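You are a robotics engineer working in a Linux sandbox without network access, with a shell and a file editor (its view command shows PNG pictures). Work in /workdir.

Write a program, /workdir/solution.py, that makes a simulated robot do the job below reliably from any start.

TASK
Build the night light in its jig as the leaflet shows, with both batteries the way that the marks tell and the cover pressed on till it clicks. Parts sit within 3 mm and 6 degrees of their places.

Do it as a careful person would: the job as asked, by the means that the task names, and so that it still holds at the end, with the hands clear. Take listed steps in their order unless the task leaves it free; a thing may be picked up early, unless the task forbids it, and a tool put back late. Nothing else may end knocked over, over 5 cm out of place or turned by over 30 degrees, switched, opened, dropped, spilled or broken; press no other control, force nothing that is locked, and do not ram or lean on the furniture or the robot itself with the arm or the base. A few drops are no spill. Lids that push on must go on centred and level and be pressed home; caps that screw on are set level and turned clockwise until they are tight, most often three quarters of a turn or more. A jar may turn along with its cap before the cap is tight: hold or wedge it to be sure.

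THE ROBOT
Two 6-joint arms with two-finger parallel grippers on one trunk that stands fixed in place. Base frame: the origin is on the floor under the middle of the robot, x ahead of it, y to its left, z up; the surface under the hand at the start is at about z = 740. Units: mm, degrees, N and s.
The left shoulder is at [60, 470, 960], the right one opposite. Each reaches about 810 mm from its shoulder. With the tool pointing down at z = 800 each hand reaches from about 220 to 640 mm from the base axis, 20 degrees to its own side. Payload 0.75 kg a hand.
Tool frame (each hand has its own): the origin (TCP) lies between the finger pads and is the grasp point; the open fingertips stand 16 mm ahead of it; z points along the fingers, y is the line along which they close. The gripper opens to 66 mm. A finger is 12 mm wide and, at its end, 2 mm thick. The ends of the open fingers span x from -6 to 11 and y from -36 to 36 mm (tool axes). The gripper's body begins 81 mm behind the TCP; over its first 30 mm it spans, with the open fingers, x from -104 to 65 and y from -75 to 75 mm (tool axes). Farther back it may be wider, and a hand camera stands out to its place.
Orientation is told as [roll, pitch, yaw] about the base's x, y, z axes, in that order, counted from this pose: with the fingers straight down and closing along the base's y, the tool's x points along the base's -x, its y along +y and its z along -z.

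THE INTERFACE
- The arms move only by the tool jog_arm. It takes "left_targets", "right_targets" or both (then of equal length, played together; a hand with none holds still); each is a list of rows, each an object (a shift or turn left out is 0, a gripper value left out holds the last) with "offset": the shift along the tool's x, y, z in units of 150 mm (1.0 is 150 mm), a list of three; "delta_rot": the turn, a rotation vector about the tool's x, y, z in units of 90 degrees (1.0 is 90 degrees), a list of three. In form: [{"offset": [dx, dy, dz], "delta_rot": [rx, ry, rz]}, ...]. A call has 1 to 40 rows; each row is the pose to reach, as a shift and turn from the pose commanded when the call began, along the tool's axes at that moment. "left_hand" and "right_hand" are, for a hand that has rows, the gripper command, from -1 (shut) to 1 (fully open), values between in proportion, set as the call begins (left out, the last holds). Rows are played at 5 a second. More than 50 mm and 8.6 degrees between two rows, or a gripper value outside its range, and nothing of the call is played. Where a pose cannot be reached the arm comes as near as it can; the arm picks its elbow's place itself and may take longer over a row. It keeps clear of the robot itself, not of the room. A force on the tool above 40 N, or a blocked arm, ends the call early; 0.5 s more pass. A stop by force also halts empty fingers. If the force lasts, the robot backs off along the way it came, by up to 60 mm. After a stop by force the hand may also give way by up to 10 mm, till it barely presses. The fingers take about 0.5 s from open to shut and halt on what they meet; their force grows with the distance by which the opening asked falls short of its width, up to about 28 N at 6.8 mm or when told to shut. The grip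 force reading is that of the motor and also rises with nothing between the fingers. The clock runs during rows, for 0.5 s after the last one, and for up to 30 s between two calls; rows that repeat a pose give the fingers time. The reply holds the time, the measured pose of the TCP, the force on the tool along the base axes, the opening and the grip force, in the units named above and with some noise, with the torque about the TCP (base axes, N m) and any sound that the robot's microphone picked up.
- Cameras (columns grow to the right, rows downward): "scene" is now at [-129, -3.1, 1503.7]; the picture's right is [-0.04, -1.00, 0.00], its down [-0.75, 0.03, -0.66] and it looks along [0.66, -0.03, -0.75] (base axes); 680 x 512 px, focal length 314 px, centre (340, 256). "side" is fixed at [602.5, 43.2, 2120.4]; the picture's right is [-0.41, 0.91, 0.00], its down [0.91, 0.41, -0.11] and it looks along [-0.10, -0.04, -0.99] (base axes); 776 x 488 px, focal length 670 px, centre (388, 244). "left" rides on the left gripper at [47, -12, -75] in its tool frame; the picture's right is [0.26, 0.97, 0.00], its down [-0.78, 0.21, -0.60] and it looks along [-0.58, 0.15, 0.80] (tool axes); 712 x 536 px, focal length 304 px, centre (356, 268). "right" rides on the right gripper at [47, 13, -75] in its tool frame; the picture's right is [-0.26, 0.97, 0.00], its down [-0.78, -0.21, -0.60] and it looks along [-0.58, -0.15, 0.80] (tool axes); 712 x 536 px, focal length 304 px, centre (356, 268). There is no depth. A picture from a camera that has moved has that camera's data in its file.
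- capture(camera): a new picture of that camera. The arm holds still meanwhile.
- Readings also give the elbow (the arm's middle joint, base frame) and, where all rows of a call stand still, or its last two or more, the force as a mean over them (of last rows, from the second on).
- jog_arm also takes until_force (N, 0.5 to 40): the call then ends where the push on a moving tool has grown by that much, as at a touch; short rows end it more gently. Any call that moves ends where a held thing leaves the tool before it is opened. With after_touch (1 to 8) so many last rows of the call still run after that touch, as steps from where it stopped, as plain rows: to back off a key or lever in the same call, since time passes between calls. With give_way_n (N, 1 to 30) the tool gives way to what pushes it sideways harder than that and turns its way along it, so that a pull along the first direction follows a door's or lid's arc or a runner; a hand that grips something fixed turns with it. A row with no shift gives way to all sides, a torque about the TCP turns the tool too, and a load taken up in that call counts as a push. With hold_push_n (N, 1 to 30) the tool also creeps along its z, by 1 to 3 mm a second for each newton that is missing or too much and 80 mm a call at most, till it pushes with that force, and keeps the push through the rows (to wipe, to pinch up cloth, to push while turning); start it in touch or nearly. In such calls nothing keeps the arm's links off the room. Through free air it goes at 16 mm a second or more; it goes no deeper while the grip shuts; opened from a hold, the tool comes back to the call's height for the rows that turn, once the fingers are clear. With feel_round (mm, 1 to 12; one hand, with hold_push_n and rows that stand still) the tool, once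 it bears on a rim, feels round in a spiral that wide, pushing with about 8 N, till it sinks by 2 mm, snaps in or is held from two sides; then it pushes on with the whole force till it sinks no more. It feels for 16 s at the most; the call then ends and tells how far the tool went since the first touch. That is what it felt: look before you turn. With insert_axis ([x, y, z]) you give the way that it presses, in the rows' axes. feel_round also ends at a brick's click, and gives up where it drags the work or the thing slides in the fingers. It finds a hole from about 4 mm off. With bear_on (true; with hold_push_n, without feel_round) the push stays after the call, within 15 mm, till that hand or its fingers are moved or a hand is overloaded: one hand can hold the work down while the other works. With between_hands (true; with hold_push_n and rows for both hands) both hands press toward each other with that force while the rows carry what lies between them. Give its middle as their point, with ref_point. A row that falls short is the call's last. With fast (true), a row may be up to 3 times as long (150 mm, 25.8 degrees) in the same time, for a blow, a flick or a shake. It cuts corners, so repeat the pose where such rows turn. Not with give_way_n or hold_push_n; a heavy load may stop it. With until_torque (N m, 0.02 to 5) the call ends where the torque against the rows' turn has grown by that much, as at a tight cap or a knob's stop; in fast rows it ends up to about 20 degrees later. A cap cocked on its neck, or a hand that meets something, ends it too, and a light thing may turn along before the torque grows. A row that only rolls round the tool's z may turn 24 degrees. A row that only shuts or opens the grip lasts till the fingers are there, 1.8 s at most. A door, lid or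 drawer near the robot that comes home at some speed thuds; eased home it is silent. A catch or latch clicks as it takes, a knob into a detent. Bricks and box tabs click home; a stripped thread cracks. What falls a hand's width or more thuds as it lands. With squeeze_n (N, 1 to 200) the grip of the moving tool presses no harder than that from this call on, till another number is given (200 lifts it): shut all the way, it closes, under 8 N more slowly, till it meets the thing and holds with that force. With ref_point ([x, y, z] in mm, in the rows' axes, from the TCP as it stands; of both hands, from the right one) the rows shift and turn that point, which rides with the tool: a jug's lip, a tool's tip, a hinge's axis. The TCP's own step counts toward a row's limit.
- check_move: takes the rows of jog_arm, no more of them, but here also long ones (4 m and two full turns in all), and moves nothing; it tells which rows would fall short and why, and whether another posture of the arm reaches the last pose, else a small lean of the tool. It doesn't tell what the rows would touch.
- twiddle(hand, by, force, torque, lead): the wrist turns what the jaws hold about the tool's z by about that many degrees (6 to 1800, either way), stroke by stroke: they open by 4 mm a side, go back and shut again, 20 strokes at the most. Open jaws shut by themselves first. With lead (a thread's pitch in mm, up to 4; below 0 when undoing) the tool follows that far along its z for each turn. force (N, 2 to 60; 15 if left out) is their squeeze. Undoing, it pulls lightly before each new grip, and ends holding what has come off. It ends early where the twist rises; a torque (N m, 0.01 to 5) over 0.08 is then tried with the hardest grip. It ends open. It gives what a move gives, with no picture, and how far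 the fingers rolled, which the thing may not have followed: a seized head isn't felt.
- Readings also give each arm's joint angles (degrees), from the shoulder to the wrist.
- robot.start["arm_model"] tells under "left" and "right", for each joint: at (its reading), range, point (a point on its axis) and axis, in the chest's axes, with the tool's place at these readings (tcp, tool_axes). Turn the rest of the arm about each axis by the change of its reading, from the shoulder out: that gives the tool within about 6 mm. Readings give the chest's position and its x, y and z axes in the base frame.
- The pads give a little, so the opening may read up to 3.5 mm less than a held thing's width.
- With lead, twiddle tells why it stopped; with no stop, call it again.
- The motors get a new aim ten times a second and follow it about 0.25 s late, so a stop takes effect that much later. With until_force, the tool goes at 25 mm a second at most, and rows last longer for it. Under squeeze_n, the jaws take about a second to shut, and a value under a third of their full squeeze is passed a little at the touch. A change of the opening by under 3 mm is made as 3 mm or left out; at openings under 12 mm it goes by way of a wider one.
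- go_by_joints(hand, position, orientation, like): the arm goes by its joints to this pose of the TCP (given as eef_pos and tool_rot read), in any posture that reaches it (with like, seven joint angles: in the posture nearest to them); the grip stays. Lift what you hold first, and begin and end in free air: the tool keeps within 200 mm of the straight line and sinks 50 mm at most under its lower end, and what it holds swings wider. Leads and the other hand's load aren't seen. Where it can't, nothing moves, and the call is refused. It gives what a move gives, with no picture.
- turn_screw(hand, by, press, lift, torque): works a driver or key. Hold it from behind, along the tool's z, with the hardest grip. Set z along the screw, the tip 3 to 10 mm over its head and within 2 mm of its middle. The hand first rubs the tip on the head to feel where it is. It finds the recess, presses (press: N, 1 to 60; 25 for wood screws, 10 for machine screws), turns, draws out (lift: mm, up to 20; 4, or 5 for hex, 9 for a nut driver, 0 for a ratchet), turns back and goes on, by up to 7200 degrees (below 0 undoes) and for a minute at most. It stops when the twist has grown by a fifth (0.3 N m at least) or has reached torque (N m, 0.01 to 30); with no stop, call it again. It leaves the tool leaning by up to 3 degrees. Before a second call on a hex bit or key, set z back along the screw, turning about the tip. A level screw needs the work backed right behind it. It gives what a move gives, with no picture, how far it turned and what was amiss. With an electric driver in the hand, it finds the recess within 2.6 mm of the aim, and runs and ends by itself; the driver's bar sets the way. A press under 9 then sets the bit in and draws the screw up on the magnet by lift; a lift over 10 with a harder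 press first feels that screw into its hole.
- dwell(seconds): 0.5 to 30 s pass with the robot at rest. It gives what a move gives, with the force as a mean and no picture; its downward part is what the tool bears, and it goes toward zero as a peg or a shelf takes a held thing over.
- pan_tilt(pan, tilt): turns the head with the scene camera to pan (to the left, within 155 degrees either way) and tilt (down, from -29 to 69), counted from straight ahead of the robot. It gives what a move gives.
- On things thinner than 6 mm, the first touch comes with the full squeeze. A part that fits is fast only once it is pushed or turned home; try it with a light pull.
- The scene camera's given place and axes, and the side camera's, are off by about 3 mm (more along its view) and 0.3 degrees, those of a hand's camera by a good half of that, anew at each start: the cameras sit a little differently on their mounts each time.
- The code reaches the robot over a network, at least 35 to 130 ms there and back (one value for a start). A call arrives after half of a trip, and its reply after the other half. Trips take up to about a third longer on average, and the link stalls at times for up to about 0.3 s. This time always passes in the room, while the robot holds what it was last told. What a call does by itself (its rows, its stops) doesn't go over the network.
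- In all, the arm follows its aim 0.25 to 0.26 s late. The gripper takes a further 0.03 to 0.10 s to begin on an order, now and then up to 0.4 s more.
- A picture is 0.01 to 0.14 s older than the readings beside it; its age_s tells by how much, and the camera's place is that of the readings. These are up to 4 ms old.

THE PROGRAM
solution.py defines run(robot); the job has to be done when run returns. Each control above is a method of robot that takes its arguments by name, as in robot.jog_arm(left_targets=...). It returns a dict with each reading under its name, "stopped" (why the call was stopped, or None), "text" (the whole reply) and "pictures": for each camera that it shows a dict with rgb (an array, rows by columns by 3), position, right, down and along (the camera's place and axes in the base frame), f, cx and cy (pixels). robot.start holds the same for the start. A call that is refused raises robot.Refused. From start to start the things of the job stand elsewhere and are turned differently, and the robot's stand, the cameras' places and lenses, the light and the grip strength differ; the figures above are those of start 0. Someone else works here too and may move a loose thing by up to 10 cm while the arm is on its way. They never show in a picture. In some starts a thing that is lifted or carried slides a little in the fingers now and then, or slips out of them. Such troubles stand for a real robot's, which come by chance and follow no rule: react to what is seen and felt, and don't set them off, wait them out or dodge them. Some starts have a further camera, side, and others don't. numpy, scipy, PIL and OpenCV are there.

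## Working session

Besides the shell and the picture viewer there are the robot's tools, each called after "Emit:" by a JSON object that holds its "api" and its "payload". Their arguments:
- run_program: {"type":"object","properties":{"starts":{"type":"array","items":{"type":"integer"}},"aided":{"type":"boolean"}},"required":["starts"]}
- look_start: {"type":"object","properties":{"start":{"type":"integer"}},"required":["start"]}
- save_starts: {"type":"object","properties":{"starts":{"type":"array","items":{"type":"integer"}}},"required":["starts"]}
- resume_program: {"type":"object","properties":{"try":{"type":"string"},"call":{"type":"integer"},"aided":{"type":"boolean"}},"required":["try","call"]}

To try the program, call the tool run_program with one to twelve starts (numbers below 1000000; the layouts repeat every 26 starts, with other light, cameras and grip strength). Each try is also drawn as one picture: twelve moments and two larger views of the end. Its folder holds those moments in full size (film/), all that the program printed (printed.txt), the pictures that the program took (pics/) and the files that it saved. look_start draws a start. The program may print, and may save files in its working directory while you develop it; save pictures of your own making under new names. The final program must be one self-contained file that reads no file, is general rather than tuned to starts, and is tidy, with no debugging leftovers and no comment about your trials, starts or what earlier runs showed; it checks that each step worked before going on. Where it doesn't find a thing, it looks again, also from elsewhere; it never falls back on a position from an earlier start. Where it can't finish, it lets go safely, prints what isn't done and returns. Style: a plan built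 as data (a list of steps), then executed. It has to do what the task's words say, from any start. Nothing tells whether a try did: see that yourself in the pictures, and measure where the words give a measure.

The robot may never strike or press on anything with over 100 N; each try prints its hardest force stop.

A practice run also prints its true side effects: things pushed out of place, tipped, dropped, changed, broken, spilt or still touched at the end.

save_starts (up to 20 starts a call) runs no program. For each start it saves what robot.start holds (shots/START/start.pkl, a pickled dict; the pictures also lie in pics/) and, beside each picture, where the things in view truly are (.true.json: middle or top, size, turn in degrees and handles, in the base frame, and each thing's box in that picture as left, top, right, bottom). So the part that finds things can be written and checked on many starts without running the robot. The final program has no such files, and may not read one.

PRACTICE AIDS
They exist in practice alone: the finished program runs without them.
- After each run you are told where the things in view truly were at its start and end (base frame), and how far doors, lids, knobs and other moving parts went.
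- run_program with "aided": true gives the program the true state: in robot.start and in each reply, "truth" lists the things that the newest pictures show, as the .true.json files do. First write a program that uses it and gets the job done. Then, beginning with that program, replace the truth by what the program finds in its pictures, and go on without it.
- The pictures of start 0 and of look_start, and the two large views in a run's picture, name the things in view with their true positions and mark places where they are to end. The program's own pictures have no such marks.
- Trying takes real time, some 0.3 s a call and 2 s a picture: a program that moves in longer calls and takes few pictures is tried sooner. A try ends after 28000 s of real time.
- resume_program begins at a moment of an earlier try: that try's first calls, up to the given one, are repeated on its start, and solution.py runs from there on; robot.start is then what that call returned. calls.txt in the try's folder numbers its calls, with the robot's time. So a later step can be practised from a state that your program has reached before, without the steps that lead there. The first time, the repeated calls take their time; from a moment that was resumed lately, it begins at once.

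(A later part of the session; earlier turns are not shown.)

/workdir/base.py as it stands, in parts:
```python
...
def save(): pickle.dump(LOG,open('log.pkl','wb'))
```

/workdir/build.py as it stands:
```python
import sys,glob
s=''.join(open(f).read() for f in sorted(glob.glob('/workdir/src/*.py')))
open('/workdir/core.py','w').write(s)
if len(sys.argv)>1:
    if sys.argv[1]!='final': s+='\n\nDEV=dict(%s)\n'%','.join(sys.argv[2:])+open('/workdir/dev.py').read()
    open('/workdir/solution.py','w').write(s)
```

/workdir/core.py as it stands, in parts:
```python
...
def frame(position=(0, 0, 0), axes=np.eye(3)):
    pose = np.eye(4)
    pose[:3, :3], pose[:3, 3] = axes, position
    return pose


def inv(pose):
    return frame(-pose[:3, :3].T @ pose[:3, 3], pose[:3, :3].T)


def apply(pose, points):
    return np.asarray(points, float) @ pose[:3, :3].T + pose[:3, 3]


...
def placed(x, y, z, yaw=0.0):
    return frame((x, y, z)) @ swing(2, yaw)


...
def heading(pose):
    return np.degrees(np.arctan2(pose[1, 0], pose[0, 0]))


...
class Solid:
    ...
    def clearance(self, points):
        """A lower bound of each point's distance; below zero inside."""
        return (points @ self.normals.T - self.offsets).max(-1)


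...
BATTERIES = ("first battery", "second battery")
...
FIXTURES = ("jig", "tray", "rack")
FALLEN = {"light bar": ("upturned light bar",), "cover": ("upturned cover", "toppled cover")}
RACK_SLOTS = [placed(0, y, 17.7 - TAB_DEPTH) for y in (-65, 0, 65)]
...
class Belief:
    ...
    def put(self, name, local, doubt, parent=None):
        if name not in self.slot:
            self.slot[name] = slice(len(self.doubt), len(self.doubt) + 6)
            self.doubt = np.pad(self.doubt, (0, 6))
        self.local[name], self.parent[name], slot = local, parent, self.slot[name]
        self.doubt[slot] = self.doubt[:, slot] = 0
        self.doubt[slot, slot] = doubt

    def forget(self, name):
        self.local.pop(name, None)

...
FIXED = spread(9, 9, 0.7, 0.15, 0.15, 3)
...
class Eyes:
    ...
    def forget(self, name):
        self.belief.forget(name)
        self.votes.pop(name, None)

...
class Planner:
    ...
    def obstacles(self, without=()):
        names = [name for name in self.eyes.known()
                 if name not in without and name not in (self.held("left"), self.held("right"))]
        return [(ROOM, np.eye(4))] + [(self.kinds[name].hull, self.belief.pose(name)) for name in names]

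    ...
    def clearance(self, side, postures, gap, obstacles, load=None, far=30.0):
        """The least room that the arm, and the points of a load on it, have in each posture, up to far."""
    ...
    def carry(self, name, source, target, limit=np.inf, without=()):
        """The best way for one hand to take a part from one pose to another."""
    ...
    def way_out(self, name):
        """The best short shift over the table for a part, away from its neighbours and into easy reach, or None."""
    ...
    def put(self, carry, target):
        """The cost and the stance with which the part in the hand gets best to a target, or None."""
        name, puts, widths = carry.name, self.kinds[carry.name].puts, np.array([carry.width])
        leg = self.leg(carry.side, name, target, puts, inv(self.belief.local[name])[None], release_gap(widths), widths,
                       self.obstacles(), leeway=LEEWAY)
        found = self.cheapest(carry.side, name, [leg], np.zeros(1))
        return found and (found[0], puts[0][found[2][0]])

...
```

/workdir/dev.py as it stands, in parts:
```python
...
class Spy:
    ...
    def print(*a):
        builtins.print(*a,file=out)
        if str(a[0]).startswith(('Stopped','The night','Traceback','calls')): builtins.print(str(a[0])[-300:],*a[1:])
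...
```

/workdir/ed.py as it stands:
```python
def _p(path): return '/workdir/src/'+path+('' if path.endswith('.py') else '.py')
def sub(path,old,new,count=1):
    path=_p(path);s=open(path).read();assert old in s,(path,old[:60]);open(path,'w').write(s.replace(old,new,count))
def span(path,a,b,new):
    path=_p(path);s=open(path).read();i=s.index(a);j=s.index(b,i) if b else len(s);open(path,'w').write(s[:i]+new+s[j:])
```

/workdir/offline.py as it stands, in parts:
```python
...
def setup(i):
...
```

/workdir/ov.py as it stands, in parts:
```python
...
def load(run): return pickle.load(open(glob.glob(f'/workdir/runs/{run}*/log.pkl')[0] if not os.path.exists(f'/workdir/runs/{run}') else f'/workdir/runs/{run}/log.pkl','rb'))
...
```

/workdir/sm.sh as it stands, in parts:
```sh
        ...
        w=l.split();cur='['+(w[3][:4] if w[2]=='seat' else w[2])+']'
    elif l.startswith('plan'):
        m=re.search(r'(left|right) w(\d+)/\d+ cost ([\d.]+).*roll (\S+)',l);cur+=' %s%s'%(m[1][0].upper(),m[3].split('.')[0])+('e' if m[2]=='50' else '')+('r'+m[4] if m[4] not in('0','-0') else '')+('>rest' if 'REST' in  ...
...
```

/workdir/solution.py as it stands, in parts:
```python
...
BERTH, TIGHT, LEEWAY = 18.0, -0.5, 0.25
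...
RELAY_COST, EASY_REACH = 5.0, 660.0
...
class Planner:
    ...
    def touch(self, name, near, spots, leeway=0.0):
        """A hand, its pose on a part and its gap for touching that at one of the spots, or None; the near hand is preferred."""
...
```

```bash
cd /workdir && sed -i "s/    elif l.startswith('plan'):/    elif l.startswith('plan NONE'): cur+=' NONE'\n    elif l.startswith('plan'):/" sm.sh && ./sm.sh 058 | cut -c1-600; ./sm.sh 059 | cut -c1-300; python - <<'P'
from ed import sub
sub('i_builder','''        half, _, top = kind.hull[0].corners.max(0)
        spots = kind.pinches or [(x * half, 0, top - 4, yaw, 0, abs(x)) for x in (-0.6, -0.3, 0, 0.3, 0.6) for yaw in (0, 45, 90, 135)]
        if shift is not None and (touch := self.planner.touch(name, self.last_side, spots, LEEWAY)):
''','''        half, _, top = kind.hull[0].corners.max(0)
        on_top = [(x * half, 0, top - 4, yaw, 0, abs(x)) for x in np.linspace(-0.6, 0.6, 5) for yaw in range(0, 180, 45)]
        if shift is not None and (touch := self.planner.touch(name, self.last_side, kind.pinches or on_top, LEEWAY)):
''')
sub('g_planner','''            offers += [(max(distance, EASY_REACH) - min(room, 25), shift)] * int(room > 1.5)
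''','''            if room > 1.5:
                offers.append((max(distance, EASY_REACH) - min(room, 25), shift))
''')
P
python build.py final && diff old/solution_056.py solution.py; awk 'length>128' solution.py | wc -l
```

```text
058_start2017 [ligh] s12 NONE BUDGE {#71 neither hand can turn the light bar over} s11 R19>rest R5. [cove] R3r4. push- push+ [mead] R1. [moun] R2. [sun] R6r4... [withdraw] | OK 
059_start153 [firs] BUDGE {#51 neither hand can take the first battery to its seat} srch(5 first battery True) L18. push- push+ [withdraw] | OK 
113a114
>     "sheen": ((0.75, 0.73, 0.71), 0.35, 0.03),
226c227
<     pinches: tuple = ()     # like holds: where the open fingers may go round it when it lies too far off for a hold
---
>     pinches: tuple = ()     # like holds: where the open fingers may go round it to budge it, if its top is too narrow
329c330
<                 entry=9, caught=4, headroom=28)
---
>                 entry=9, caught=4, headroom=28, tilts=stances())
356c357
<     solids = [box(0, 0, 152, 36, 0, 7, "unknown", False), mark(0, 0, 152, 36, 7.02, "zinc")]
---
>     solids = [box(0, 0, 152, 36, 0, 7, "unknown", False), mark(0, 0, 152, 36, 7.02, "sheen")]
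424a426
> LIGHTER_OR_DARKER = np.isin(list(PAINTS), ("sheen", "unknown"))
509c511
<         agree = np.where((first == PAINT["unknown"]) | (second == PAINT["unknown"]), 1, np.clip(agree + 0.3, 0, 1))
---
>         agree = np.where(LIGHTER_OR_DARKER[first] | LIGHTER_OR_DARKER[second], 1, np.clip(agree + 0.3, 0, 1))
1226c1228
< RELAY_COST = 5.0
---
> RELAY_COST, EASY_REACH = 5.0, 660.0
1462a1465,1475
>     def way_out(self, name):
>         """The best short shift over the table for a part, away from its neighbours and into easy reach, or None."""
>         points, others, offers = apply(self.belief.pose(name), self.skins[name]), self.obstacles((name,))[1:], []
>         for shift in 35 * swing(2, np.arange(0, 360, 15))[:, :3, 0]:
>             shifted = points + shift + 3 * Z
>             room = min(solid.clearance(apply(inv(pose), shifted)).min() for solids, pose in others for solid in solids)
>             distance = np.linalg.norm(np.abs(shifted.mean(0)[:2]) - SHOULDER[:2])
>             if room > 1.5:
>                 offers.append((max(distance, EASY_REACH) - min(room, 25), shift))
>         return min(offers, key=itemgetter(0))[1] if offers else None
> 
1610d1622
< FAR_OFF = 700.0
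1978,1984c1990,1997
<     def draw_near(self, name):
<         """If a part lies too far off for a proper hold, pinches it as best it can and draws it a little nearer."""
<         kind, point = self.kinds[name], self.belief.pose(name)[:3, 3]
<         way = (SHOULDER * [1, np.sign(point[1]), 1] - point) * [1, 1, 0]
<         if np.linalg.norm(way) > FAR_OFF and (pinch := self.planner.touch(name, self.last_side, kind.pinches, LEEWAY)):
<             side, grip, gap = pinch
<             self.reach(side, name, grip, gap, (21, 21, 6))
---
>     def budge(self, name):
>         """Draws a part that neither hand can take to a better place, in a pinch or under the fingertips."""
>         kind, shift = self.kinds[name], self.planner.way_out(name)
>         half, _, top = kind.hull[0].corners.max(0)
>         on_top = [(x * half, 0, top - 4, yaw, 0, abs(x)) for x in np.linspace(-0.6, 0.6, 5) for yaw in range(0, 180, 45)]
>         if shift is not None and (touch := self.planner.touch(name, self.last_side, kind.pinches or on_top, LEEWAY)):
>             side, grip, gap = touch
>             self.reach(side, name, grip, gap, (24, 16, 8))
1986c1999
<             self.hands.slide(side, side, frame(35 * unit(way) + 4 * Z) @ self.hands.wished(side, side))
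---
>             self.hands.slide(side, side, frame(shift) @ self.hands.wished(side, side))
2004,2005c2017,2018
<         if name in BATTERIES:
<             self.draw_near(name)
---
>         if name not in PANES:
>             self.budge(name)
2014a2028
>                     self.budge(fallen)
5
```

```bash
cd /workdir && cat > t_stuck.py <<'P'
from offline import *
import sys
rng=np.random.default_rng(int(sys.argv[1]));T0=time.time();res=Counter()
while time.time()-T0<480:
    s,arms,b,k,e,p,(jx,jy)=setup(int(rng.choice([1001,1002,1003,1011,1020,1022])))
    name=rng.choice(['first battery','light bar','upturned light bar','cover'],p=[.35,.25,.25,.15]);name=str(name)
    for n in BATTERIES: b.forget(n)
    if 'bar' in name or name=='cover': b.forget('light bar')
    if 'cover' in b.local: b.forget('cover')
    b.put('leaflet',placed(jx+190,jy-50,740,-90),FIXED)
    others=p.obstacles((name,))[1:];z=740-k[name].hull[0].corners[:,2].min()
    while True:
        P=placed(jx+rng.uniform(-130,130),jy+rng.uniform(-200,200),z,90*rng.integers(4)+rng.normal()*10)
        pts=apply(P,p.skins[name])+[0,0,1];room=min(so.clearance(apply(inv(po),pts)).min() for ss,po in others for so in ss)
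        if 0<room<3: break
    tag='stuck';P0=P
    for n in range(4):
        b.put(name,P,FIXED)
        if p.carry(name,P,P): tag='ok%d'%n;break
        sh=p.way_out(name);kind=k[name];half,_,top=kind.hull[0].corners.max(0)
        on_top=[(x*half,0,top-4,yaw,0,abs(x)) for x in np.linspace(-.6,.6,5) for yaw in range(0,180,45)]
        if sh is None: tag='noway';break
        if not p.touch(name,'left',kind.pinches or on_top,LEEWAY): tag='notouch';break
        P=frame(.7*sh)@P
    res[name,tag]+=1
    if not tag.startswith('ok'): print(name,tag,'jig',jx,jy,'rel',np.round(P0[:2,3]-[jx,jy]),round(heading(P0)),'->',np.round(P[:2,3]-[jx,jy]),flush=True)
print(sorted(res.items()))
P
(OMP_NUM_THREADS=1 python t_stuck.py 1 > v/st1.txt 2>&1 & OMP_NUM_THREADS=1 python t_stuck.py 2 > v/st2.txt 2>&1; wait); tail -n 22 v/st1.txt | cut -c1-520; tail -n 22 v/st2.txt | cut -c1-520
```

```text
cover stuck jig 590.0 -50.0 rel [77. 37.] -92 -> [ 96. -59.]
light bar noway jig 590.0 -50.0 rel [ 80. 136.] -173 -> [ 80. 136.]
cover stuck jig 590.0 -50.0 rel [110.  75.] 91 -> [93. -4.]
first battery notouch jig 540.0 0.0 rel [ 126. -196.] 8 -> [ 126. -196.]
first battery notouch jig 540.0 0.0 rel [ 106. -171.] -9 -> [ 106. -171.]
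upturned light bar stuck jig 540.0 0.0 rel [ 70. -81.] 78 -> [ 77. -92.]
cover stuck jig 590.0 -50.0 rel [ 94. -28.] 104 -> [ 119. -121.]
upturned light bar stuck jig 540.0 0.0 rel [79. 81.] -94 -> [91. 35.]
light bar notouch jig 540.0 50.0 rel [ 120. -194.] 91 -> [ 120. -194.]
upturned light bar notouch jig 590.0 -50.0 rel [79.  7.] 102 -> [79.  7.]
first battery notouch jig 590.0 -50.0 rel [72. 29.] -5 -> [72. 29.]
light bar notouch jig 540.0 50.0 rel [ 107. -120.] -163 -> [ 107. -120.]
light bar notouch jig 590.0 -50.0 rel [106.  82.] -80 -> [106.  82.]
upturned light bar notouch jig 590.0 -50.0 rel [89. 82.] 87 -> [89. 82.]
upturned light bar notouch jig 590.0 0.0 rel [ 121. -105.] -93 -> [ 121. -105.]
light bar stuck jig 540.0 0.0 rel [ 72. -77.] 96 -> [ 90. -75.]
light bar stuck jig 540.0 0.0 rel [ 68. -61.] -88 -> [ 74. -86.]
first battery notouch jig 540.0 50.0 rel [ 126. -181.] -11 -> [ 126. -181.]
upturned light bar notouch jig 590.0 -50.0 rel [70. 77.] 86 -> [77. 53.]
light bar notouch jig 540.0 0.0 rel [ 117. -124.] 94 -> [ 123. -172.]
light bar notouch jig 590.0 0.0 rel [ 69. -40.] -96 -> [ 93. -81.]
[(('cover', 'ok0'), 25), (('cover', 'stuck'), 4), (('first battery', 'notouch'), 9), (('first battery', 'ok0'), 55), (('first battery', 'ok1'), 4), (('first battery', 'ok2'), 2), (('light bar', 'notouch'), 5), (('light bar', 'noway'), 1), (('light bar', 'ok0'), 45), (('light bar', 'ok1'), 5), (('light bar', 'stuck'), 5), (('upturned light bar', 'notouch'), 5), (('upturned light bar', 'ok0'), 38), (('upturned light bar', 'ok1'), 7), (('upturned light bar', 'stuck'), 3)]
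first battery notouch jig 590.0 -50.0 rel [ 112. -197.] -74 -> [ 112. -197.]
light bar stuck jig 590.0 -50.0 rel [  99. -102.] -87 -> [ 85. -66.]
upturned light bar notouch jig 590.0 -50.0 rel [ 117. -134.] 91 -> [ 117. -134.]
upturned light bar notouch jig 590.0 -50.0 rel [76. 81.] 96 -> [89. 33.]
cover notouch jig 590.0 -50.0 rel [115.  71.] 83 -> [115.  71.]
cover notouch jig 590.0 0.0 rel [ 78. -90.] -98 -> [107. -52.]
first battery notouch jig 590.0 -50.0 rel [ 111. -190.] -69 -> [ 111. -190.]
upturned light bar notouch jig 540.0 50.0 rel [ 101. -102.] -88 -> [ 101. -102.]
light bar notouch jig 590.0 0.0 rel [ 74. -21.] 98 -> [ 74. -21.]
first battery notouch jig 590.0 -50.0 rel [ 107. -164.] 91 -> [ 107. -164.]
upturned light bar notouch jig 540.0 50.0 rel [ 102. -117.] -76 -> [ 115. -164.]
cover notouch jig 590.0 -50.0 rel [ 128. -155.] 93 -> [ 135. -179.]
first battery notouch jig 590.0 -50.0 rel [110. 133.] 78 -> [110. 133.]
cover notouch jig 590.0 -50.0 rel [ 124. -138.] -84 -> [ 137. -185.]
cover notouch jig 540.0 0.0 rel [ 129. -175.] 102 -> [ 135. -198.]
cover notouch jig 590.0 -50.0 rel [ 125. -130.] -83 -> [ 131. -179.]
light bar notouch jig 590.0 -50.0 rel [ 119. -116.] -90 -> [ 119. -116.]
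upturned light bar stuck jig 590.0 -50.0 rel [ 104. -109.] -78 -> [ 104. -109.]
upturned light bar notouch jig 590.0 0.0 rel [ 120. -174.] 90 -> [ 120. -174.]
light bar stuck jig 590.0 -50.0 rel [  72. -103.] 92 -> [ 84. -57.]
cover stuck jig 590.0 -50.0 rel [96. 74.] -87 -> [ 96. -24.]
[(('cover', 'notouch'), 6), (('cover', 'ok0'), 27), (('cover', 'stuck'), 1), (('first battery', 'notouch'), 6), (('first battery', 'ok0'), 50), (('first battery', 'ok1'), 7), (('first battery', 'ok2'), 1), (('light bar', 'notouch'), 3), (('light bar', 'noway'), 1), (('light bar', 'ok0'), 36), (('light bar', 'ok1'), 7), (('light bar', 'ok3'), 1), (('light bar', 'stuck'), 4), (('upturned light bar', 'notouch'), 7), (('upturned light bar', 'ok0'), 43), (('upturned light bar', 'ok1'), 4), (('upturned light bar', 'ok2')
```

```bash
cd /workdir && grep -h " rel " v/st1.txt v/st2.txt | sed 's/.*rel \[ *\([-0-9]*\)\..*/\1/' | sort -n | sed -n '1p;$p'; python build.py final && python -c "import solution" && tail -n 3 solution.py && cp solution.py old/solution_060.py && rm -rf old/src_060 && cp -r src old/src_060
```

```text
46
129
            print(f"Stopped because {reason}. Not done: " + "; ".join(step[0] for step in PLAN[index:]))
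            return
    print("The night light is built.")
```

Emit:
{"api": "run_program", "payload": {"starts": [2026,2027,2028,2029,2030,2031,2032,2033,2034,2035,2036,2037], "aided": false}}

```text
start 2026: the program ran to its end; ended at 2803 s after 859 calls; force stops 0; side effects: none; picture: runs/060_start2026/film.png
truly, at the start (base frame, mm): light bar middle [550.0, 260.0, 759.0], turned -90.0 degrees; meadow pane middle [485.0, -250.0, 776.0], turned -90.0 degrees; mountain pane middle [550.0, -250.0, 795.0], turned -90.0 degrees; sun pane middle [615.0, -250.0, 814.0], turned -90.0 degrees; battery middle [428.0, 55.0, 747.0], turned -21.0 degrees; battery middle [656.0, 128.0, 747.0], turned -98.0 degrees; wooden cover middle [632.0, 301.0, 769.0], turned -89.0 degrees; night light chassis middle [540.0, 0.0, 764.0], turned -90.0 degrees
truly, at the end (base frame, mm): light bar middle [576.0, 315.0, 757.0], turned -87.0 degrees; meadow pane middle [485.0, -250.0, 776.0], turned -90.0 degrees; mountain pane middle [550.0, -250.0, 795.0], turned -90.0 degrees; sun pane middle [615.0, -250.0, 814.0], turned -90.0 degrees; battery middle [541.0, -29.0, 766.0], turned -90.0 degrees; battery middle [541.0, 29.0, 765.0], turned -90.0 degrees; wooden cover middle [633.0, 301.0, 769.0], turned -89.0 degrees
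Stopped because neither hand can turn the light bar over. Not done: fit the light bar; fit the cover; fit the meadow pane; fit the mountain pane; fit the sun pane; check that the mountain pane still stands upright; make sure of the mountain pane; make sure of the sun pane; take the hands clear

start 2027: the program ran to its end; ended at 668 s after 401 calls; force stops 0; side effects: none; picture: runs/060_start2027/film.png
truly, at the start (base frame, mm): light bar middle [550.0, 160.0, 759.0], turned -90.0 degrees; meadow pane middle [485.0, -350.0, 776.0], turned -90.0 degrees; mountain pane middle [550.0, -350.0, 795.0], turned -90.0 degrees; sun pane middle [615.0, -350.0, 814.0], turned -90.0 degrees; battery middle [426.0, 258.0, 753.0], turned -5.0 degrees; battery middle [394.0, -29.0, 747.0], turned 85.0 degrees; wooden cover middle [690.0, 246.0, 765.0], turned 125.0 degrees; night light chassis middle [540.0, -100.0, 764.0], turned -90.0 degrees
truly, at the end (base frame, mm): light bar middle [540.0, -100.0, 777.0], turned -90.0 degrees; meadow pane middle [528.0, -101.0, 815.0], turned -90.0 degrees; mountain pane middle [540.0, -99.0, 834.0], turned -91.0 degrees; sun pane middle [552.0, -100.0, 852.0], turned -90.0 degrees; battery middle [540.0, -71.0, 765.0], turned -90.0 degrees; battery middle [540.0, -129.0, 765.0], turned -91.0 degrees; wooden cover middle [540.0, -100.0, 775.0], turned 90.0 degrees
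The night light is built.

start 2028: the program ran to its end; ended at 523 s after 343 calls; force stops 0; side effects: none; picture: runs/060_start2028/film.png
truly, at the start (base frame, mm): light bar middle [550.0, 260.0, 759.0], turned -90.0 degrees; meadow pane middle [485.0, -250.0, 776.0], turned -90.0 degrees; mountain pane middle [550.0, -250.0, 795.0], turned -90.0 degrees; sun pane middle [615.0, -250.0, 814.0], turned -90.0 degrees; battery middle [443.0, 81.0, 747.0], turned 162.0 degrees; battery middle [453.0, 10.0, 747.0], turned -8.0 degrees; wooden cover middle [620.0, 260.0, 769.0], turned -89.0 degrees; night light chassis middle [540.0, 0.0, 764.0], turned -90.0 degrees
truly, at the end (base frame, mm): light bar middle [541.0, 0.0, 777.0], turned -90.0 degrees; meadow pane middle [528.0, -1.0, 815.0], turned -90.0 degrees; mountain pane middle [540.0, 0.0, 834.0], turned -90.0 degrees; sun pane middle [553.0, 1.0, 852.0], turned -90.0 degrees; battery middle [540.0, 29.0, 765.0], turned -89.0 degrees; battery middle [541.0, -29.0, 766.0], turned -90.0 degrees; wooden cover middle [540.0, 0.0, 775.0], turned -90.0 degrees
The night light is built.

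start 2029: the program ran to its end; ended at 501 s after 297 calls; force stops 0; side effects: none; picture: runs/060_start2029/film.png
truly, at the start (base frame, mm): light bar middle [550.0, 160.0, 759.0], turned -90.0 degrees; meadow pane middle [485.0, -350.0, 776.0], turned -90.0 degrees; mountain pane middle [550.0, -350.0, 795.0], turned -90.0 degrees; sun pane middle [615.0, -350.0, 814.0], turned -90.0 degrees; battery middle [414.0, -134.0, 747.0], turned -63.0 degrees; battery middle [402.0, -203.0, 747.0], turned 13.0 degrees; wooden cover middle [643.0, -108.0, 761.0], turned 98.0 degrees; night light chassis middle [540.0, -100.0, 764.0], turned -90.0 degrees
truly, at the end (base frame, mm): light bar middle [540.0, -100.0, 777.0], turned -90.0 degrees; meadow pane middle [528.0, -100.0, 815.0], turned -90.0 degrees; mountain pane middle [540.0, -99.0, 834.0], turned -90.0 degrees; sun pane middle [552.0, -100.0, 852.0], turned -90.0 degrees; battery middle [540.0, -71.0, 765.0], turned -90.0 degrees; battery middle [540.0, -129.0, 765.0], turned -90.0 degrees; wooden cover middle [540.0, -100.0, 775.0], turned 90.0 degrees
The night light is built.

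start 2030: the program ran to its end; ended at 625 s after 370 calls; force stops 0; side effects: none; picture: runs/060_start2030/film.png
truly, at the start (base frame, mm): light bar middle [550.0, 260.0, 759.0], turned -90.0 degrees; meadow pane middle [485.0, -250.0, 776.0], turned -90.0 degrees; mountain pane middle [550.0, -250.0, 795.0], turned -90.0 degrees; sun pane middle [615.0, -250.0, 814.0], turned -90.0 degrees; battery middle [532.0, 146.0, 747.0], turned 170.0 degrees; battery middle [478.0, 407.0, 747.0], turned -132.0 degrees; wooden cover middle [654.0, 302.0, 769.0], turned -111.0 degrees; night light chassis middle [540.0, 0.0, 764.0], turned -90.0 degrees
truly, at the end (base frame, mm): light bar middle [540.0, -1.0, 777.0], turned -90.0 degrees; meadow pane middle [527.0, -1.0, 815.0], turned -90.0 degrees; mountain pane middle [539.0, 0.0, 834.0], turned -90.0 degrees; sun pane middle [552.0, 0.0, 852.0], turned -90.0 degrees; battery middle [540.0, -30.0, 766.0], turned -90.0 degrees; battery middle [540.0, 28.0, 765.0], turned -90.0 degrees; wooden cover middle [540.0, -1.0, 775.0], turned -90.0 degrees
The night light is built.

start 2031: the program ran to its end; ended at 595 s after 349 calls; force stops 0; side effects: none; picture: runs/060_start2031/film.png
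truly, at the start (base frame, mm): light bar middle [550.0, 160.0, 759.0], turned -90.0 degrees; meadow pane middle [485.0, -350.0, 776.0], turned -90.0 degrees; mountain pane middle [550.0, -350.0, 795.0], turned -90.0 degrees; sun pane middle [615.0, -350.0, 814.0], turned -90.0 degrees; battery middle [423.0, 218.0, 752.0], turned -3.0 degrees; battery middle [365.0, -81.0, 747.0], turned 43.0 degrees; wooden cover middle [680.0, 274.0, 765.0], turned -27.0 degrees; night light chassis middle [540.0, -100.0, 764.0], turned -90.0 degrees
truly, at the end (base frame, mm): light bar middle [540.0, -99.0, 777.0], turned -90.0 degrees; meadow pane middle [528.0, -100.0, 815.0], turned -90.0 degrees; mountain pane middle [540.0, -99.0, 834.0], turned -90.0 degrees; sun pane middle [552.0, -99.0, 852.0], turned -90.0 degrees; battery middle [540.0, -71.0, 765.0], turned -90.0 degrees; battery middle [540.0, -129.0, 765.0], turned -90.0 degrees; wooden cover middle [540.0, -100.0, 775.0], turned 90.0 degrees
The night light is built.

start 2032: the program ran to its end; ended at 652 s after 381 calls; force stops 0; side effects: none; picture: runs/060_start2032/film.png
truly, at the start (base frame, mm): light bar middle [550.0, 260.0, 759.0], turned -90.0 degrees; meadow pane middle [485.0, -250.0, 776.0], turned -90.0 degrees; mountain pane middle [550.0, -250.0, 795.0], turned -90.0 degrees; sun pane middle [615.0, -250.0, 814.0], turned -90.0 degrees; battery middle [406.0, 96.0, 747.0], turned 153.0 degrees; battery middle [681.0, 96.0, 747.0], turned 64.0 degrees; wooden cover middle [620.0, 260.0, 769.0], turned -90.0 degrees; night light chassis middle [540.0, 0.0, 764.0], turned -90.0 degrees
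truly, at the end (base frame, mm): light bar middle [539.0, 1.0, 777.0], turned -90.0 degrees; meadow pane middle [528.0, 1.0, 815.0], turned -90.0 degrees; mountain pane middle [540.0, 1.0, 834.0], turned -90.0 degrees; sun pane middle [551.0, 0.0, 852.0], turned -90.0 degrees; battery middle [540.0, -29.0, 765.0], turned -90.0 degrees; battery middle [540.0, 29.0, 766.0], turned -90.0 degrees; wooden cover middle [540.0, 0.0, 775.0], turned -90.0 degrees
The night light is built.

start 2033: the program ran to its end; ended at 603 s after 357 calls; force stops 0; side effects: none; picture: runs/060_start2033/film.png
truly, at the start (base frame, mm): light bar middle [550.0, 160.0, 759.0], turned -90.0 degrees; meadow pane middle [485.0, -350.0, 776.0], turned -90.0 degrees; mountain pane middle [550.0, -350.0, 795.0], turned -90.0 degrees; sun pane middle [615.0, -350.0, 814.0], turned -90.0 degrees; battery middle [406.0, -64.0, 747.0], turned 127.0 degrees; battery middle [362.0, 58.0, 747.0], turned -51.0 degrees; wooden cover middle [711.0, 208.0, 766.0], turned 144.0 degrees; night light chassis middle [540.0, -100.0, 764.0], turned -90.0 degrees
truly, at the end (base frame, mm): light bar middle [540.0, -99.0, 777.0], turned -90.0 degrees; meadow pane middle [528.0, -100.0, 815.0], turned -90.0 degrees; mountain pane middle [540.0, -99.0, 834.0], turned -90.0 degrees; sun pane middle [552.0, -99.0, 852.0], turned -90.0 degrees; battery middle [540.0, -129.0, 765.0], turned -90.0 degrees; battery middle [540.0, -71.0, 765.0], turned -90.0 degrees; wooden cover middle [540.0, -100.0, 775.0], turned -90.0 degrees
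The night light is built.

start 2034: the program ran to its end; ended at 563 s after 345 calls; force stops 0; side effects: none; picture: runs/060_start2034/film.png
truly, at the start (base frame, mm): light bar middle [600.0, 260.0, 759.0], turned -90.0 degrees; meadow pane middle [535.0, -250.0, 776.0], turned -90.0 degrees; mountain pane middle [600.0, -250.0, 795.0], turned -90.0 degrees; sun pane middle [665.0, -250.0, 814.0], turned -90.0 degrees; battery middle [453.0, 90.0, 747.0], turned 44.0 degrees; battery middle [473.0, -106.0, 747.0], turned 133.0 degrees; wooden cover middle [670.0, 260.0, 769.0], turned -90.0 degrees
truly, at the end (base frame, mm): light bar middle [590.0, 0.0, 777.0], turned -90.0 degrees; meadow pane middle [578.0, 0.0, 815.0], turned -90.0 degrees; mountain pane middle [590.0, 0.0, 834.0], turned -90.0 degrees; sun pane middle [602.0, -1.0, 852.0], turned -90.0 degrees; battery middle [590.0, 29.0, 766.0], turned -90.0 degrees; battery middle [590.0, -29.0, 765.0], turned -90.0 degrees; wooden cover middle [590.0, 0.0, 775.0], turned -90.0 degrees
The night light is built.

start 2035: the program ran to its end; ended at 604 s after 375 calls; force stops 0; side effects: none; picture: runs/060_start2035/film.png
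truly, at the start (base frame, mm): light bar middle [550.0, 160.0, 759.0], turned -90.0 degrees; meadow pane middle [485.0, -350.0, 776.0], turned -90.0 degrees; mountain pane middle [550.0, -350.0, 795.0], turned -90.0 degrees; sun pane middle [615.0, -350.0, 814.0], turned -90.0 degrees; battery middle [372.0, -186.0, 747.0], turned -10.0 degrees; battery middle [477.0, -41.0, 747.0], turned 113.0 degrees; wooden cover middle [386.0, 92.0, 766.0], turned -25.0 degrees; night light chassis middle [540.0, -100.0, 764.0], turned -90.0 degrees
truly, at the end (base frame, mm): light bar middle [540.0, -100.0, 777.0], turned -90.0 degrees; meadow pane middle [527.0, -100.0, 815.0], turned -90.0 degrees; mountain pane middle [540.0, -99.0, 834.0], turned -90.0 degrees; sun pane middle [552.0, -99.0, 852.0], turned -90.0 degrees; battery middle [540.0, -129.0, 765.0], turned -90.0 degrees; battery middle [540.0, -71.0, 765.0], turned -90.0 degrees; wooden cover middle [540.0, -100.0, 775.0], turned 90.0 degrees
The night light is built.

start 2036: the program ran to its end; ended at 780 s after 473 calls; force stops 1, the hardest at 40 N; side effects: none; picture: runs/060_start2036/film.png
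truly, at the start (base frame, mm): light bar middle [600.0, 210.0, 759.0], turned -90.0 degrees; meadow pane middle [535.0, -300.0, 776.0], turned -90.0 degrees; mountain pane middle [600.0, -300.0, 795.0], turned -90.0 degrees; sun pane middle [665.0, -300.0, 814.0], turned -90.0 degrees; battery middle [412.0, 53.0, 747.0], turned 42.0 degrees; battery middle [437.0, -106.0, 747.0], turned 114.0 degrees; wooden cover middle [470.0, 224.0, 767.0], turned -81.0 degrees
truly, at the end (base frame, mm): light bar middle [589.0, -49.0, 777.0], turned -90.0 degrees; meadow pane middle [577.0, -50.0, 815.0], turned -90.0 degrees; mountain pane middle [589.0, -49.0, 834.0], turned -90.0 degrees; sun pane middle [602.0, -49.0, 852.0], turned -90.0 degrees; battery middle [590.0, -21.0, 765.0], turned -90.0 degrees; battery middle [590.0, -79.0, 765.0], turned -90.0 degrees; wooden cover middle [590.0, -50.0, 775.0], turned 90.0 degrees
The night light is built.

start 2037: the program ran to its end; ended at 662 s after 425 calls; force stops 0; side effects: none; picture: runs/060_start2037/film.png
truly, at the start (base frame, mm): light bar middle [550.0, 260.0, 759.0], turned -90.0 degrees; meadow pane middle [485.0, -250.0, 776.0], turned -90.0 degrees; mountain pane middle [550.0, -250.0, 795.0], turned -90.0 degrees; sun pane middle [615.0, -250.0, 814.0], turned -90.0 degrees; battery middle [422.0, 299.0, 752.0], turned -12.0 degrees; battery middle [449.0, -38.0, 747.0], turned 36.0 degrees; wooden cover middle [666.0, 341.0, 766.0], turned 100.0 degrees; night light chassis middle [540.0, 0.0, 764.0], turned -90.0 degrees
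truly, at the end (base frame, mm): light bar middle [540.0, -1.0, 777.0], turned -90.0 degrees; meadow pane middle [527.0, 0.0, 815.0], turned -90.0 degrees; mountain pane middle [539.0, -1.0, 834.0], turned -90.0 degrees; sun pane middle [552.0, 0.0, 852.0], turned -90.0 degrees; battery middle [540.0, 29.0, 765.0], turned -90.0 degrees; battery middle [540.0, -29.0, 766.0], turned -89.0 degrees; wooden cover middle [540.0, 0.0, 775.0], turned 90.0 degrees
The night light is built.
```

```bash
cd /workdir && awk '{printf "%s:%s:%s ", $1,int($2),substr($4,1,2)} NR%20==0{print ""}' runs/060_start2026/calls.txt | sed -n 7,14p; ls runs/060_start2026/pics | grep png | sed -n 44,84p | tr '\n' ' '; echo; awk '$4 ~ /go_by/ {printf "%s:%s ", $1,int($2)}' runs/060_start2036/calls.txt; echo; cat runs/060_start2036/printed.txt | head -5
```

```text
121:236:jo 122:238:jo 123:242:jo 124:244:jo 125:245:ca 126:247:jo 127:249:jo 128:249:ca 129:252:jo 130:252:ca 131:254:jo 132:254:ca 133:257:jo 134:258:jo 135:260:jo 136:262:jo 137:264:jo 138:265:go 139:266:jo 140:268:jo 
141:269:jo 142:271:jo 143:271:ca 144:279:jo 145:284:jo 146:285:pa 147:285:ca 148:291:jo 149:291:ca 150:297:jo 151:297:ca 152:304:jo 153:304:ca 154:310:jo 155:310:ca 156:314:jo 157:314:ca 158:318:jo 159:318:ca 160:323:jo 
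161:323:ca 162:329:jo 163:329:ca 164:333:jo 165:333:ca 166:338:jo 167:338:ca 168:343:jo 169:343:ca 170:351:jo 171:355:jo 172:356:pa 173:356:ca 174:361:jo 175:361:ca 176:392:jo 177:396:jo 178:396:ca 179:399:jo 180:399:ca 
181:401:jo 182:401:ca 183:404:jo 184:406:jo 185:407:jo 186:408:jo 187:409:jo 188:411:jo 189:413:jo 190:415:jo 191:420:jo 192:421:pa 193:422:ca 194:428:jo 195:429:jo 196:429:ca 197:438:jo 198:438:ca 199:445:jo 200:445:ca 
201:451:jo 202:451:ca 203:455:jo 204:455:ca 205:460:jo 206:460:ca 207:464:jo 208:464:ca 209:470:jo 210:470:ca 211:474:jo 212:474:ca 213:478:jo 214:479:ca 215:483:jo 216:483:ca 217:490:jo 218:494:jo 219:495:pa 220:495:ca 
221:499:jo 222:499:ca 223:532:jo 224:533:pa 225:534:ca 226:540:jo 227:540:ca 228:545:jo 229:545:ca 230:554:jo 231:554:ca 232:562:jo 233:562:ca 234:567:jo 235:567:ca 236:571:jo 237:571:ca 238:576:jo 239:576:ca 240:581:jo 
241:581:ca 242:586:jo 243:586:ca 244:590:jo 245:590:ca 246:595:jo 247:595:ca 248:603:jo 249:607:jo 250:608:pa 251:608:ca 252:612:jo 253:612:ca 254:646:jo 255:647:pa 256:647:ca 257:653:jo 258:653:ca 259:662:jo 260:662:ca 
261:668:jo 262:668:ca 263:674:jo 264:674:ca 265:679:jo 266:679:ca 267:683:jo 268:683:ca 269:687:jo 270:687:ca 271:693:jo 272:693:ca 273:698:jo 274:698:ca 275:702:jo 276:702:ca 277:707:jo 278:707:ca 279:713:jo 280:717:jo 
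156_left.png 158_left.png 160_left.png 172_left.png 177_scene.png 179_left.png 181_left.png 184_left.png 186_left.png 188_left.png 190_left.png 193_left.png 195_right.png 197_right.png 199_right.png 202_right.png 206_scene.png 208_left.png 212_left.png 214_left.png 216_left.png 228_scene.png 231_left.png 233_left.png 236_left.png 238_left.png 240_left.png 242_left.png 244_left.png 247_right.png 249_right.png 251_right.png 253_right.png 258_scene.png 260_left.png 264_scene.png 266_left.png 268_left.png 270_left.png 273_left.png 275_left.png 
1:2 2:2 3:4 4:5 58:114 76:150 112:215 128:237 240:460 
The night light is built.
```

```bash
cd /workdir && python - <<'P'
from PIL import Image,ImageDraw
ks=['160_left','172_left','208_left','216_left','231_left','260_left']
o=Image.new('RGB',(498*3,375*2))
for i,k in enumerate(ks):
    m=Image.open(f'runs/060_start2026/pics/{k}.png').convert('RGB').rotate(180).resize((498,375));ImageDraw.Draw(m).text((5,5),k,fill=(255,0,0));o.paste(m,(498*(i%3),375*(i//3)))
o.save('v/slip2026.png')
P
```

```text
(no output)
```

View /workdir/v/slip2026.png

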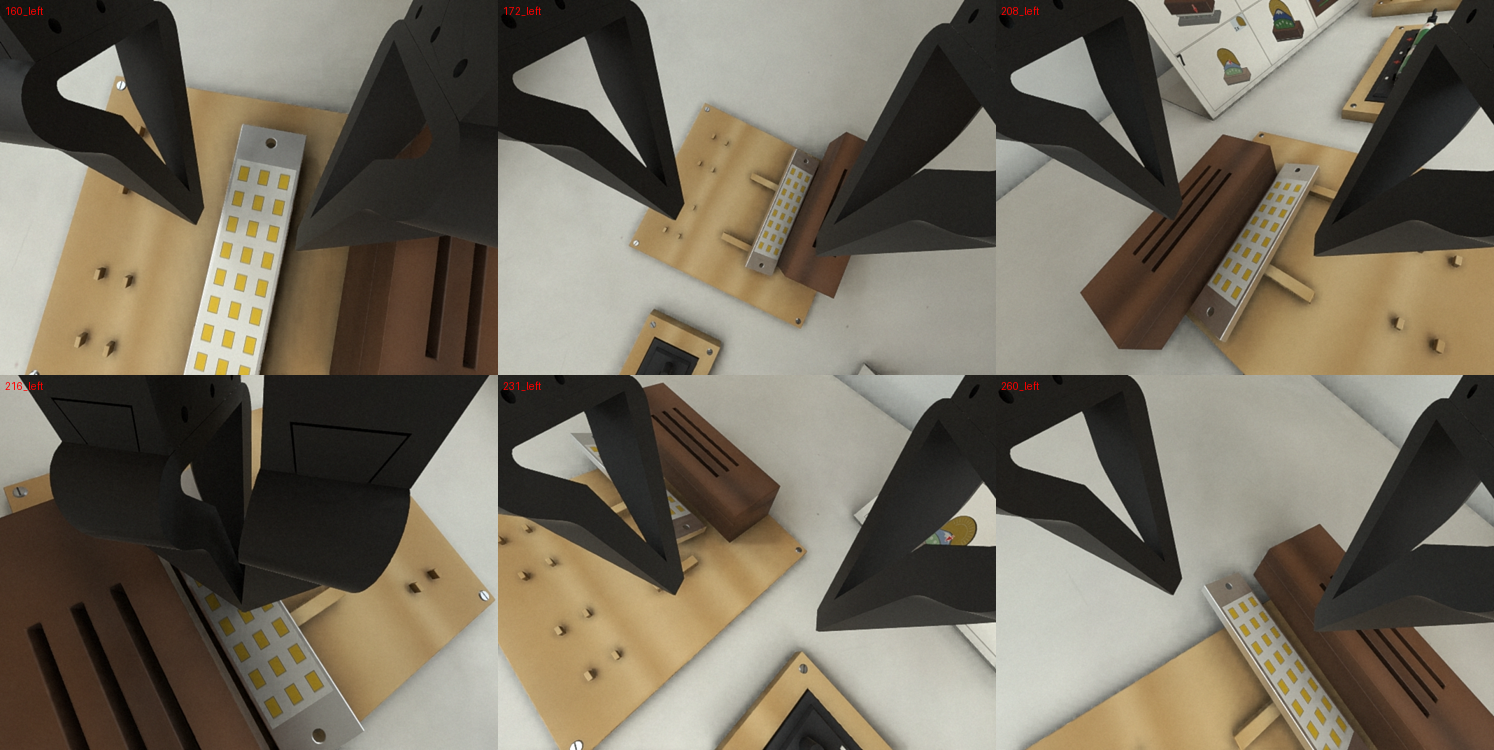

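```bash
cd /workdir && sed -n 200,282p src/f_eyes.py; sed -n '/^def hunt/,$p' src/c_vision.py; python build.py dev "patch='after_batteries'" rounds=1 && echo built
```

```text
    def forget(self, name):
        self.belief.forget(name)
        self.votes.pop(name, None)

    def take_hold(self, side, name):
        """Takes in that the fingers have shut on a part: they centre it, and turn a thin one square to them."""
        hold = self.belief.relative(f"{side} hand", name)
        across = hold[:3, np.argmax(np.abs(hold[1, :3]))]
        slant = np.degrees(np.cross(across, Y) * np.sign(across[1]))
        if self.arms[side].gap < 20:
            hold, slant = PADS @ frame(axes=turn(slant)) @ inv(PADS) @ hold, 0
        points = np.vstack([grid((-2, 3, 8), np.arange(-45, 45, 0.1), z) for z in range(-16, 17, 2)])
        _, ys, zs = points[self.kinds[name].hull[0].clearance(apply(inv(hold), points)) < 0].T
        if len(ys):
            hold = frame(-Y * (np.max(ys + TAPER * zs) + np.min(ys - TAPER * zs)) / 2) @ hold
        self.belief.put(name, hold, pad_doubt(hold, PINCHED * (1 + np.linalg.norm(slant) / 3)), f"{side} hand")

    def let_go(self, name, parent):
        """Takes in that a part now rests on the parent. A battery is round, so its z is taken to point up."""
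        self.belief.hang(name, parent, LET_GO)
        if name in BATTERIES:
            roll = np.degrees(np.arctan2(*self.belief.pose(name)[2, 1:3]))
            self.belief.local[name] = self.belief.local[name] @ swing(0, -roll)
            self.votes[name] = min(self.votes.get(name, 0), 0.15)

    def hidden(self, view, camera, side, name):
        """The pixels that show the robot or another thing which could be taken for this one."""
        width, height = view.size
        pixels = np.stack(np.meshgrid(np.arange(2, width, 4), np.arange(2, height, 4)), -1).astype(float)
        scene = self.scene(camera, side, (name,) if name in FIXTURES else (name, "tray", "jig"))[1:]
        depth, paint = np.reshape(cast(scene, np.zeros(3), view.rays(pixels).reshape(-1, 3)), (2, *pixels.shape[:2]))
        green = cv2.dilate(np.isin(paint, (PAINT["cell"], PAINT["green"])).astype(np.uint8), np.ones((3, 3), np.uint8))
        return cv2.resize(green | np.isfinite(depth), (width, height), interpolation=cv2.INTER_NEAREST) > 0

    def leads(self, view, camera, side, name):
        """The places where a picture may show a thing, the likeliest first."""
        places = hunt(view, camera, self.kinds[name], self.hidden(view, camera, side, name))
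        return [lead for place in places for lead in self.settle(name, place, camera)] if self.kinds[name].holds else places

    def survey(self, names):
        """Finds things roughly with the head camera, and notes their less likely places too."""
        view = View(self.arms.picture("scene"))
        self.update()
        for name in names:
            self.spare_leads[name] = self.leads(view, view.pose, None, name)
            if self.spare_leads[name]:
                self.belief.put(name, self.spare_leads[name].pop(0), FIXED if name in FIXTURES else loose_doubt(name))
                if name == "rack":
                    self.sort_panes(view)

    def sort_panes(self, view):
        """Tells by their colours which pane stands in which slot of the rack."""
        slots = [self.belief.pose("rack") @ slot for slot in RACK_SLOTS]

        def misfit(name, slot):
            pane = self.kinds[name].solids[0]
            points = grid((-30, -15, 15, 30), (0,), 0) + (0.72 * pane.corners[:, 2].max() - 6) * Z
            tones = tone(view.colours(view.project(apply(inv(view.pose) @ slot, points))))
            return np.minimum(mismatch(tones, pane.paint), 20).sum()

        order = min(permutations(PANES), key=lambda names: sum(map(misfit, names, slots)))
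        self.slots = dict(zip(order, RACK_SLOTS))
        for name, slot in self.slots.items():
            self.belief.put(name, slot, IN_SLOT, "rack")

    def search(self, side, name):
        """Looks for a loose thing all over the last picture of a hand's camera; tells whether it is there."""
        camera, found = self.belief.pose(f"{side} camera"), []
        self.forget(name)
        places = self.leads(self.view, camera, side, name)
        for place in places + [place @ END_FOR_END for place in places if name in BATTERIES]:
            self.belief.put(name, place, loose_doubt(name))
            fit = self.fit(self.view, side, name)
            size = self.kinds[name].solids[0].radius * self.view.f / np.linalg.norm(fit.pose[:3, 3])
            if fit.share > 0.62 and fit.count > max(FEW, size / 2) and not self.is_mirage(name, camera @ fit.pose):
                found.append((fit.merit, camera @ fit.pose))
        self.forget(name)
        if found:
            self.belief.put(name, max(found, key=itemgetter(0))[1], loose_doubt(name) / 4)
        return bool(found)
def hunt(view, camera, kind, hidden):
    """The places of a kind of thing on the table, the likeliest first.

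    hidden marks the pixels that show something else and so tell nothing.
    """
    x0, x1, y0, y1 = WORK_AREA
    xs, ys = np.arange(x0, x1, kind.pitch), np.arange(y0, y1, kind.pitch)
    centres, back = grid(xs, ys, TABLE_TOP + kind.level), inv(camera)
    blur = kind.blur * view.f * max(-camera[2, 2], 0.6) / (camera[2, 3] - TABLE_TOP)
    tones = tone(cv2.GaussianBlur(view.rgb, (0, 0), blur) if blur else view.rgb)
    misfits = {paint: np.pad(np.where(hidden, 0.5, np.clip(mismatch(tones, PAINT[paint]) / 8 - 0.25, 0, 1)), 1,
                             constant_values=0.5) for paint, _, _ in kind.signs}

    def misfit(paint, present, points):
        pixels = np.clip(np.round(view.project(apply(back, points))) + 1, 0, view.size + 1).astype(int)
        found = misfits[paint][pixels[..., 1], pixels[..., 0]]
        return found if present else 1 - found

    paint, present, points = kind.signs[0]
    near = (misfit(paint, present, centres + points[:, 2].mean() * Z) < 0.4).reshape(len(xs), -1).astype(np.uint8)
    span = 2 * int(np.linalg.norm(points[:, :2], axis=1).min() / kind.pitch) + 5
    centres = centres[cv2.dilate(near, np.ones((span, span), np.uint8)).ravel() > 0]
    weights = [1.0] + [1 / (len(kind.signs) - 1)] * (len(kind.signs) - 1)
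    costs = np.array([sum(weight / 2 * misfit(paint, present, centres[:, None] + apply(swing(2, yaw), points)).mean(1)
                          for weight, (paint, present, points) in zip(weights, kind.signs)) for yaw in kind.yaws])
    places = []
    while len(places) < 3 and costs.size and costs.min() < 0.42:
        yaw, best = np.unravel_index(np.argmin(costs), costs.shape)
        nearby = np.linalg.norm(centres - centres[best], axis=1) < 20
        turned = (np.array(kind.yaws) - kind.yaws[yaw] + 90) % 180 - 90
        same_way = np.abs((np.array(kind.yaws) - kind.yaws[yaw] + 180) % 360 - 180) < (181 if kind.two_ended else 30)
        weight = np.maximum(costs[yaw, best] + 0.03 - costs[:, nearby], 0) * (same_way & (np.abs(turned) < 30))[:, None]
        weight /= weight.sum()
        places.append(placed(*weight.sum(0) @ centres[nearby], kind.yaws[yaw] + weight.sum(1) @ turned))
        costs[:, nearby] = 1
    return places
built
```

Emit:
{"api": "resume_program", "payload": {"try": "060_start2026", "call": 145, "aided": true}}

```text
start 2026: the program ran to its end; ended at 488 s after 75 calls; force stops 0; side effects: none; picture: runs/061_start2026/film.png
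truly, at the start (base frame, mm): light bar middle [550.0, 260.0, 759.0], turned -90.0 degrees; meadow pane middle [485.0, -250.0, 776.0], turned -90.0 degrees; mountain pane middle [550.0, -250.0, 795.0], turned -90.0 degrees; sun pane middle [615.0, -250.0, 814.0], turned -90.0 degrees; battery middle [428.0, 55.0, 747.0], turned -21.0 degrees; battery middle [656.0, 128.0, 747.0], turned -98.0 degrees; wooden cover middle [632.0, 301.0, 769.0], turned -89.0 degrees; night light chassis middle [540.0, 0.0, 764.0], turned -90.0 degrees
truly, at the end (base frame, mm): light bar middle [562.0, 307.0, 759.0], turned -89.0 degrees; meadow pane middle [485.0, -250.0, 776.0], turned -90.0 degrees; mountain pane middle [550.0, -250.0, 795.0], turned -90.0 degrees; sun pane middle [615.0, -250.0, 814.0], turned -90.0 degrees; battery middle [541.0, -29.0, 766.0], turned -90.0 degrees; battery middle [541.0, 29.0, 765.0], turned -90.0 degrees; wooden cover middle [633.0, 301.0, 769.0], turned -89.0 degrees
Stopped because neither hand can turn the light bar over. Not done: fit the light bar; fit the cover; fit the meadow pane; fit the mountain pane; fit the sun pane; check that the mountain pane still stands upright; make sure of the mountain pane; make sure of the sun pane; take the hands clear
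calls 75 pictures 28 real 323 cpu 98 MB 243
```

```bash
cd /workdir && cp old/solution_060.py solution.py && grep -n "bar\|survey\|plan\|way out\|TROUBLE" runs/061_start2026/dev.txt | cut -c1-175 | sed -n 1,40p; python - <<'P'
import pickle
L=pickle.load(open('/workdir/runs/061_start2026/log.pkl','rb'))['looks']
print([t for t in L[9]['truth'] if 'bar' in t['name']],[(i,l['side']) for i,l in enumerate(L)])
P
```

```text
3: survey 0 (#6) jig 542 -9 -91; tray 550 253 -91; rack 550 -252 -90; leafle 717 -57 -99; cover 640 297 90; light  602 93 -112; first  536 26 -87; second 540 -18 94
26:== 6 seat light bar #24
30:    ?9 light bar False 0.03 of 364 s3.0 / 0.02 of 379 s1.2 moved [0. 0. 0. 0. 0. 0.] vs truth [  18.1 -184.3    0.5] -24.3
32:   search 9 light bar False 
34: survey 10 (#29) light  591 86 -102
37:    ?11 light bar False 0.13 of 406 s2.4 / 0.05 of 279 s1.7 moved [0. 0. 0. 0. 0. 0.] vs truth [   6.6 -190.8    1.5] -14.3
39:   search 11 light bar False 
42:    ?12 light bar False 0.05 of 400 s1.8 / 0.05 of 215 s3.4 moved [0. 0. 0. 0. 0. 0.] vs truth [   2.3 -191.3    6. ] -14.3
44:   search 12 light bar False 
47:    ?13 light bar False 0.03 of 302 s3.8 / 0.03 of 292 s3.2 moved [0. 0. 0. 0. 0. 0.] vs truth [139.  -97.8  -4.6] 79.7
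49:   search 13 light bar False 
52:    ?14 light bar False 0.00 of 300 s2.3 / 0.06 of 325 s2.6 moved [0. 0. 0. 0. 0. 0.] vs truth [ 109.9 -129.1   -4.6] 21.5
54:   search 14 light bar False 
57:   search 15 light bar False 
60:   search 16 light bar False 
63:   search 17 light bar False 
66:   search 18 light bar False 
69:   search 19 light bar False 
72:   search 20 light bar False 
75:   search 21 light bar False 
78:   search 22 light bar False 
82: survey 23 (#57) upturn 578 301 -90
85:    ?24 upturned light bar True 0.89 of 197 s5.3 / 0.89 of 196 s3.8 moved [ 22.2   6.2   7.3 -17.3  -2.9  -0. ] vs truth [ 0.6  1.5 -0.7] -1.6
87:   plan NONE (52 s)
89:   way out [-17.5  30.3   0. ]
92:    ?25 upturned light bar True 0.55 of 89 s1.2 / 0.68 of 94 s0.6 moved [ 2.9  1.5 -1.9  0.7 -0.7  0.6] vs truth [ 1.1 -1.3 -2.9] -0.8
95:    ~26 upturned light bar True 0.73 of 88 s0.9 moved [-0.  -0.  -0.6 -0.9  0.7  0.3] vs truth [ 0.9 -1.3 -3.5] -0.7
98:    ~27 upturned light bar True 0.87 of 158 s1.3 moved [-0.5  1.1 -3.2 -0.4  2.7  1. ] vs truth [ 1. -1. -7.] -0.6
100:   TROUBLE #74 neither hand can turn the light bar over
105:Stopped because neither hand can turn the light bar over. Not done: fit the light bar; fit the cover; fit the meadow pane; fit the mountain pane; fit the sun pane; check t
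[{'name': 'light bar', 'centre': [584.0, 277.0, 756.0], 'size': [152.0, 36.0, 7.0], 'yaw': -88.0, 'tilt': 15, 'foot_top_z': [748.0, 764.0]}] [(0, 'scene'), (1, 'left'), (2, 'left'), (3, 'left'), (4, 'left'), (5, 'right'), (6, 'right'), (7, 'right'), (8, 'right'), (9, 'left'), (10, 'scene'), (11, 'left'), (12, 'left'), (13, 'left'), (14, 'left'), (15, 'left'), (16, 'left'), (17, 'left'), (18, 'left'), (19, 'right'), (20, 'right'), (21, 'right'), (22, 'right'), (23, 'scene'), (24, 'left'), (25, 'left'), (26, 'left'), (27, 'left')]
```

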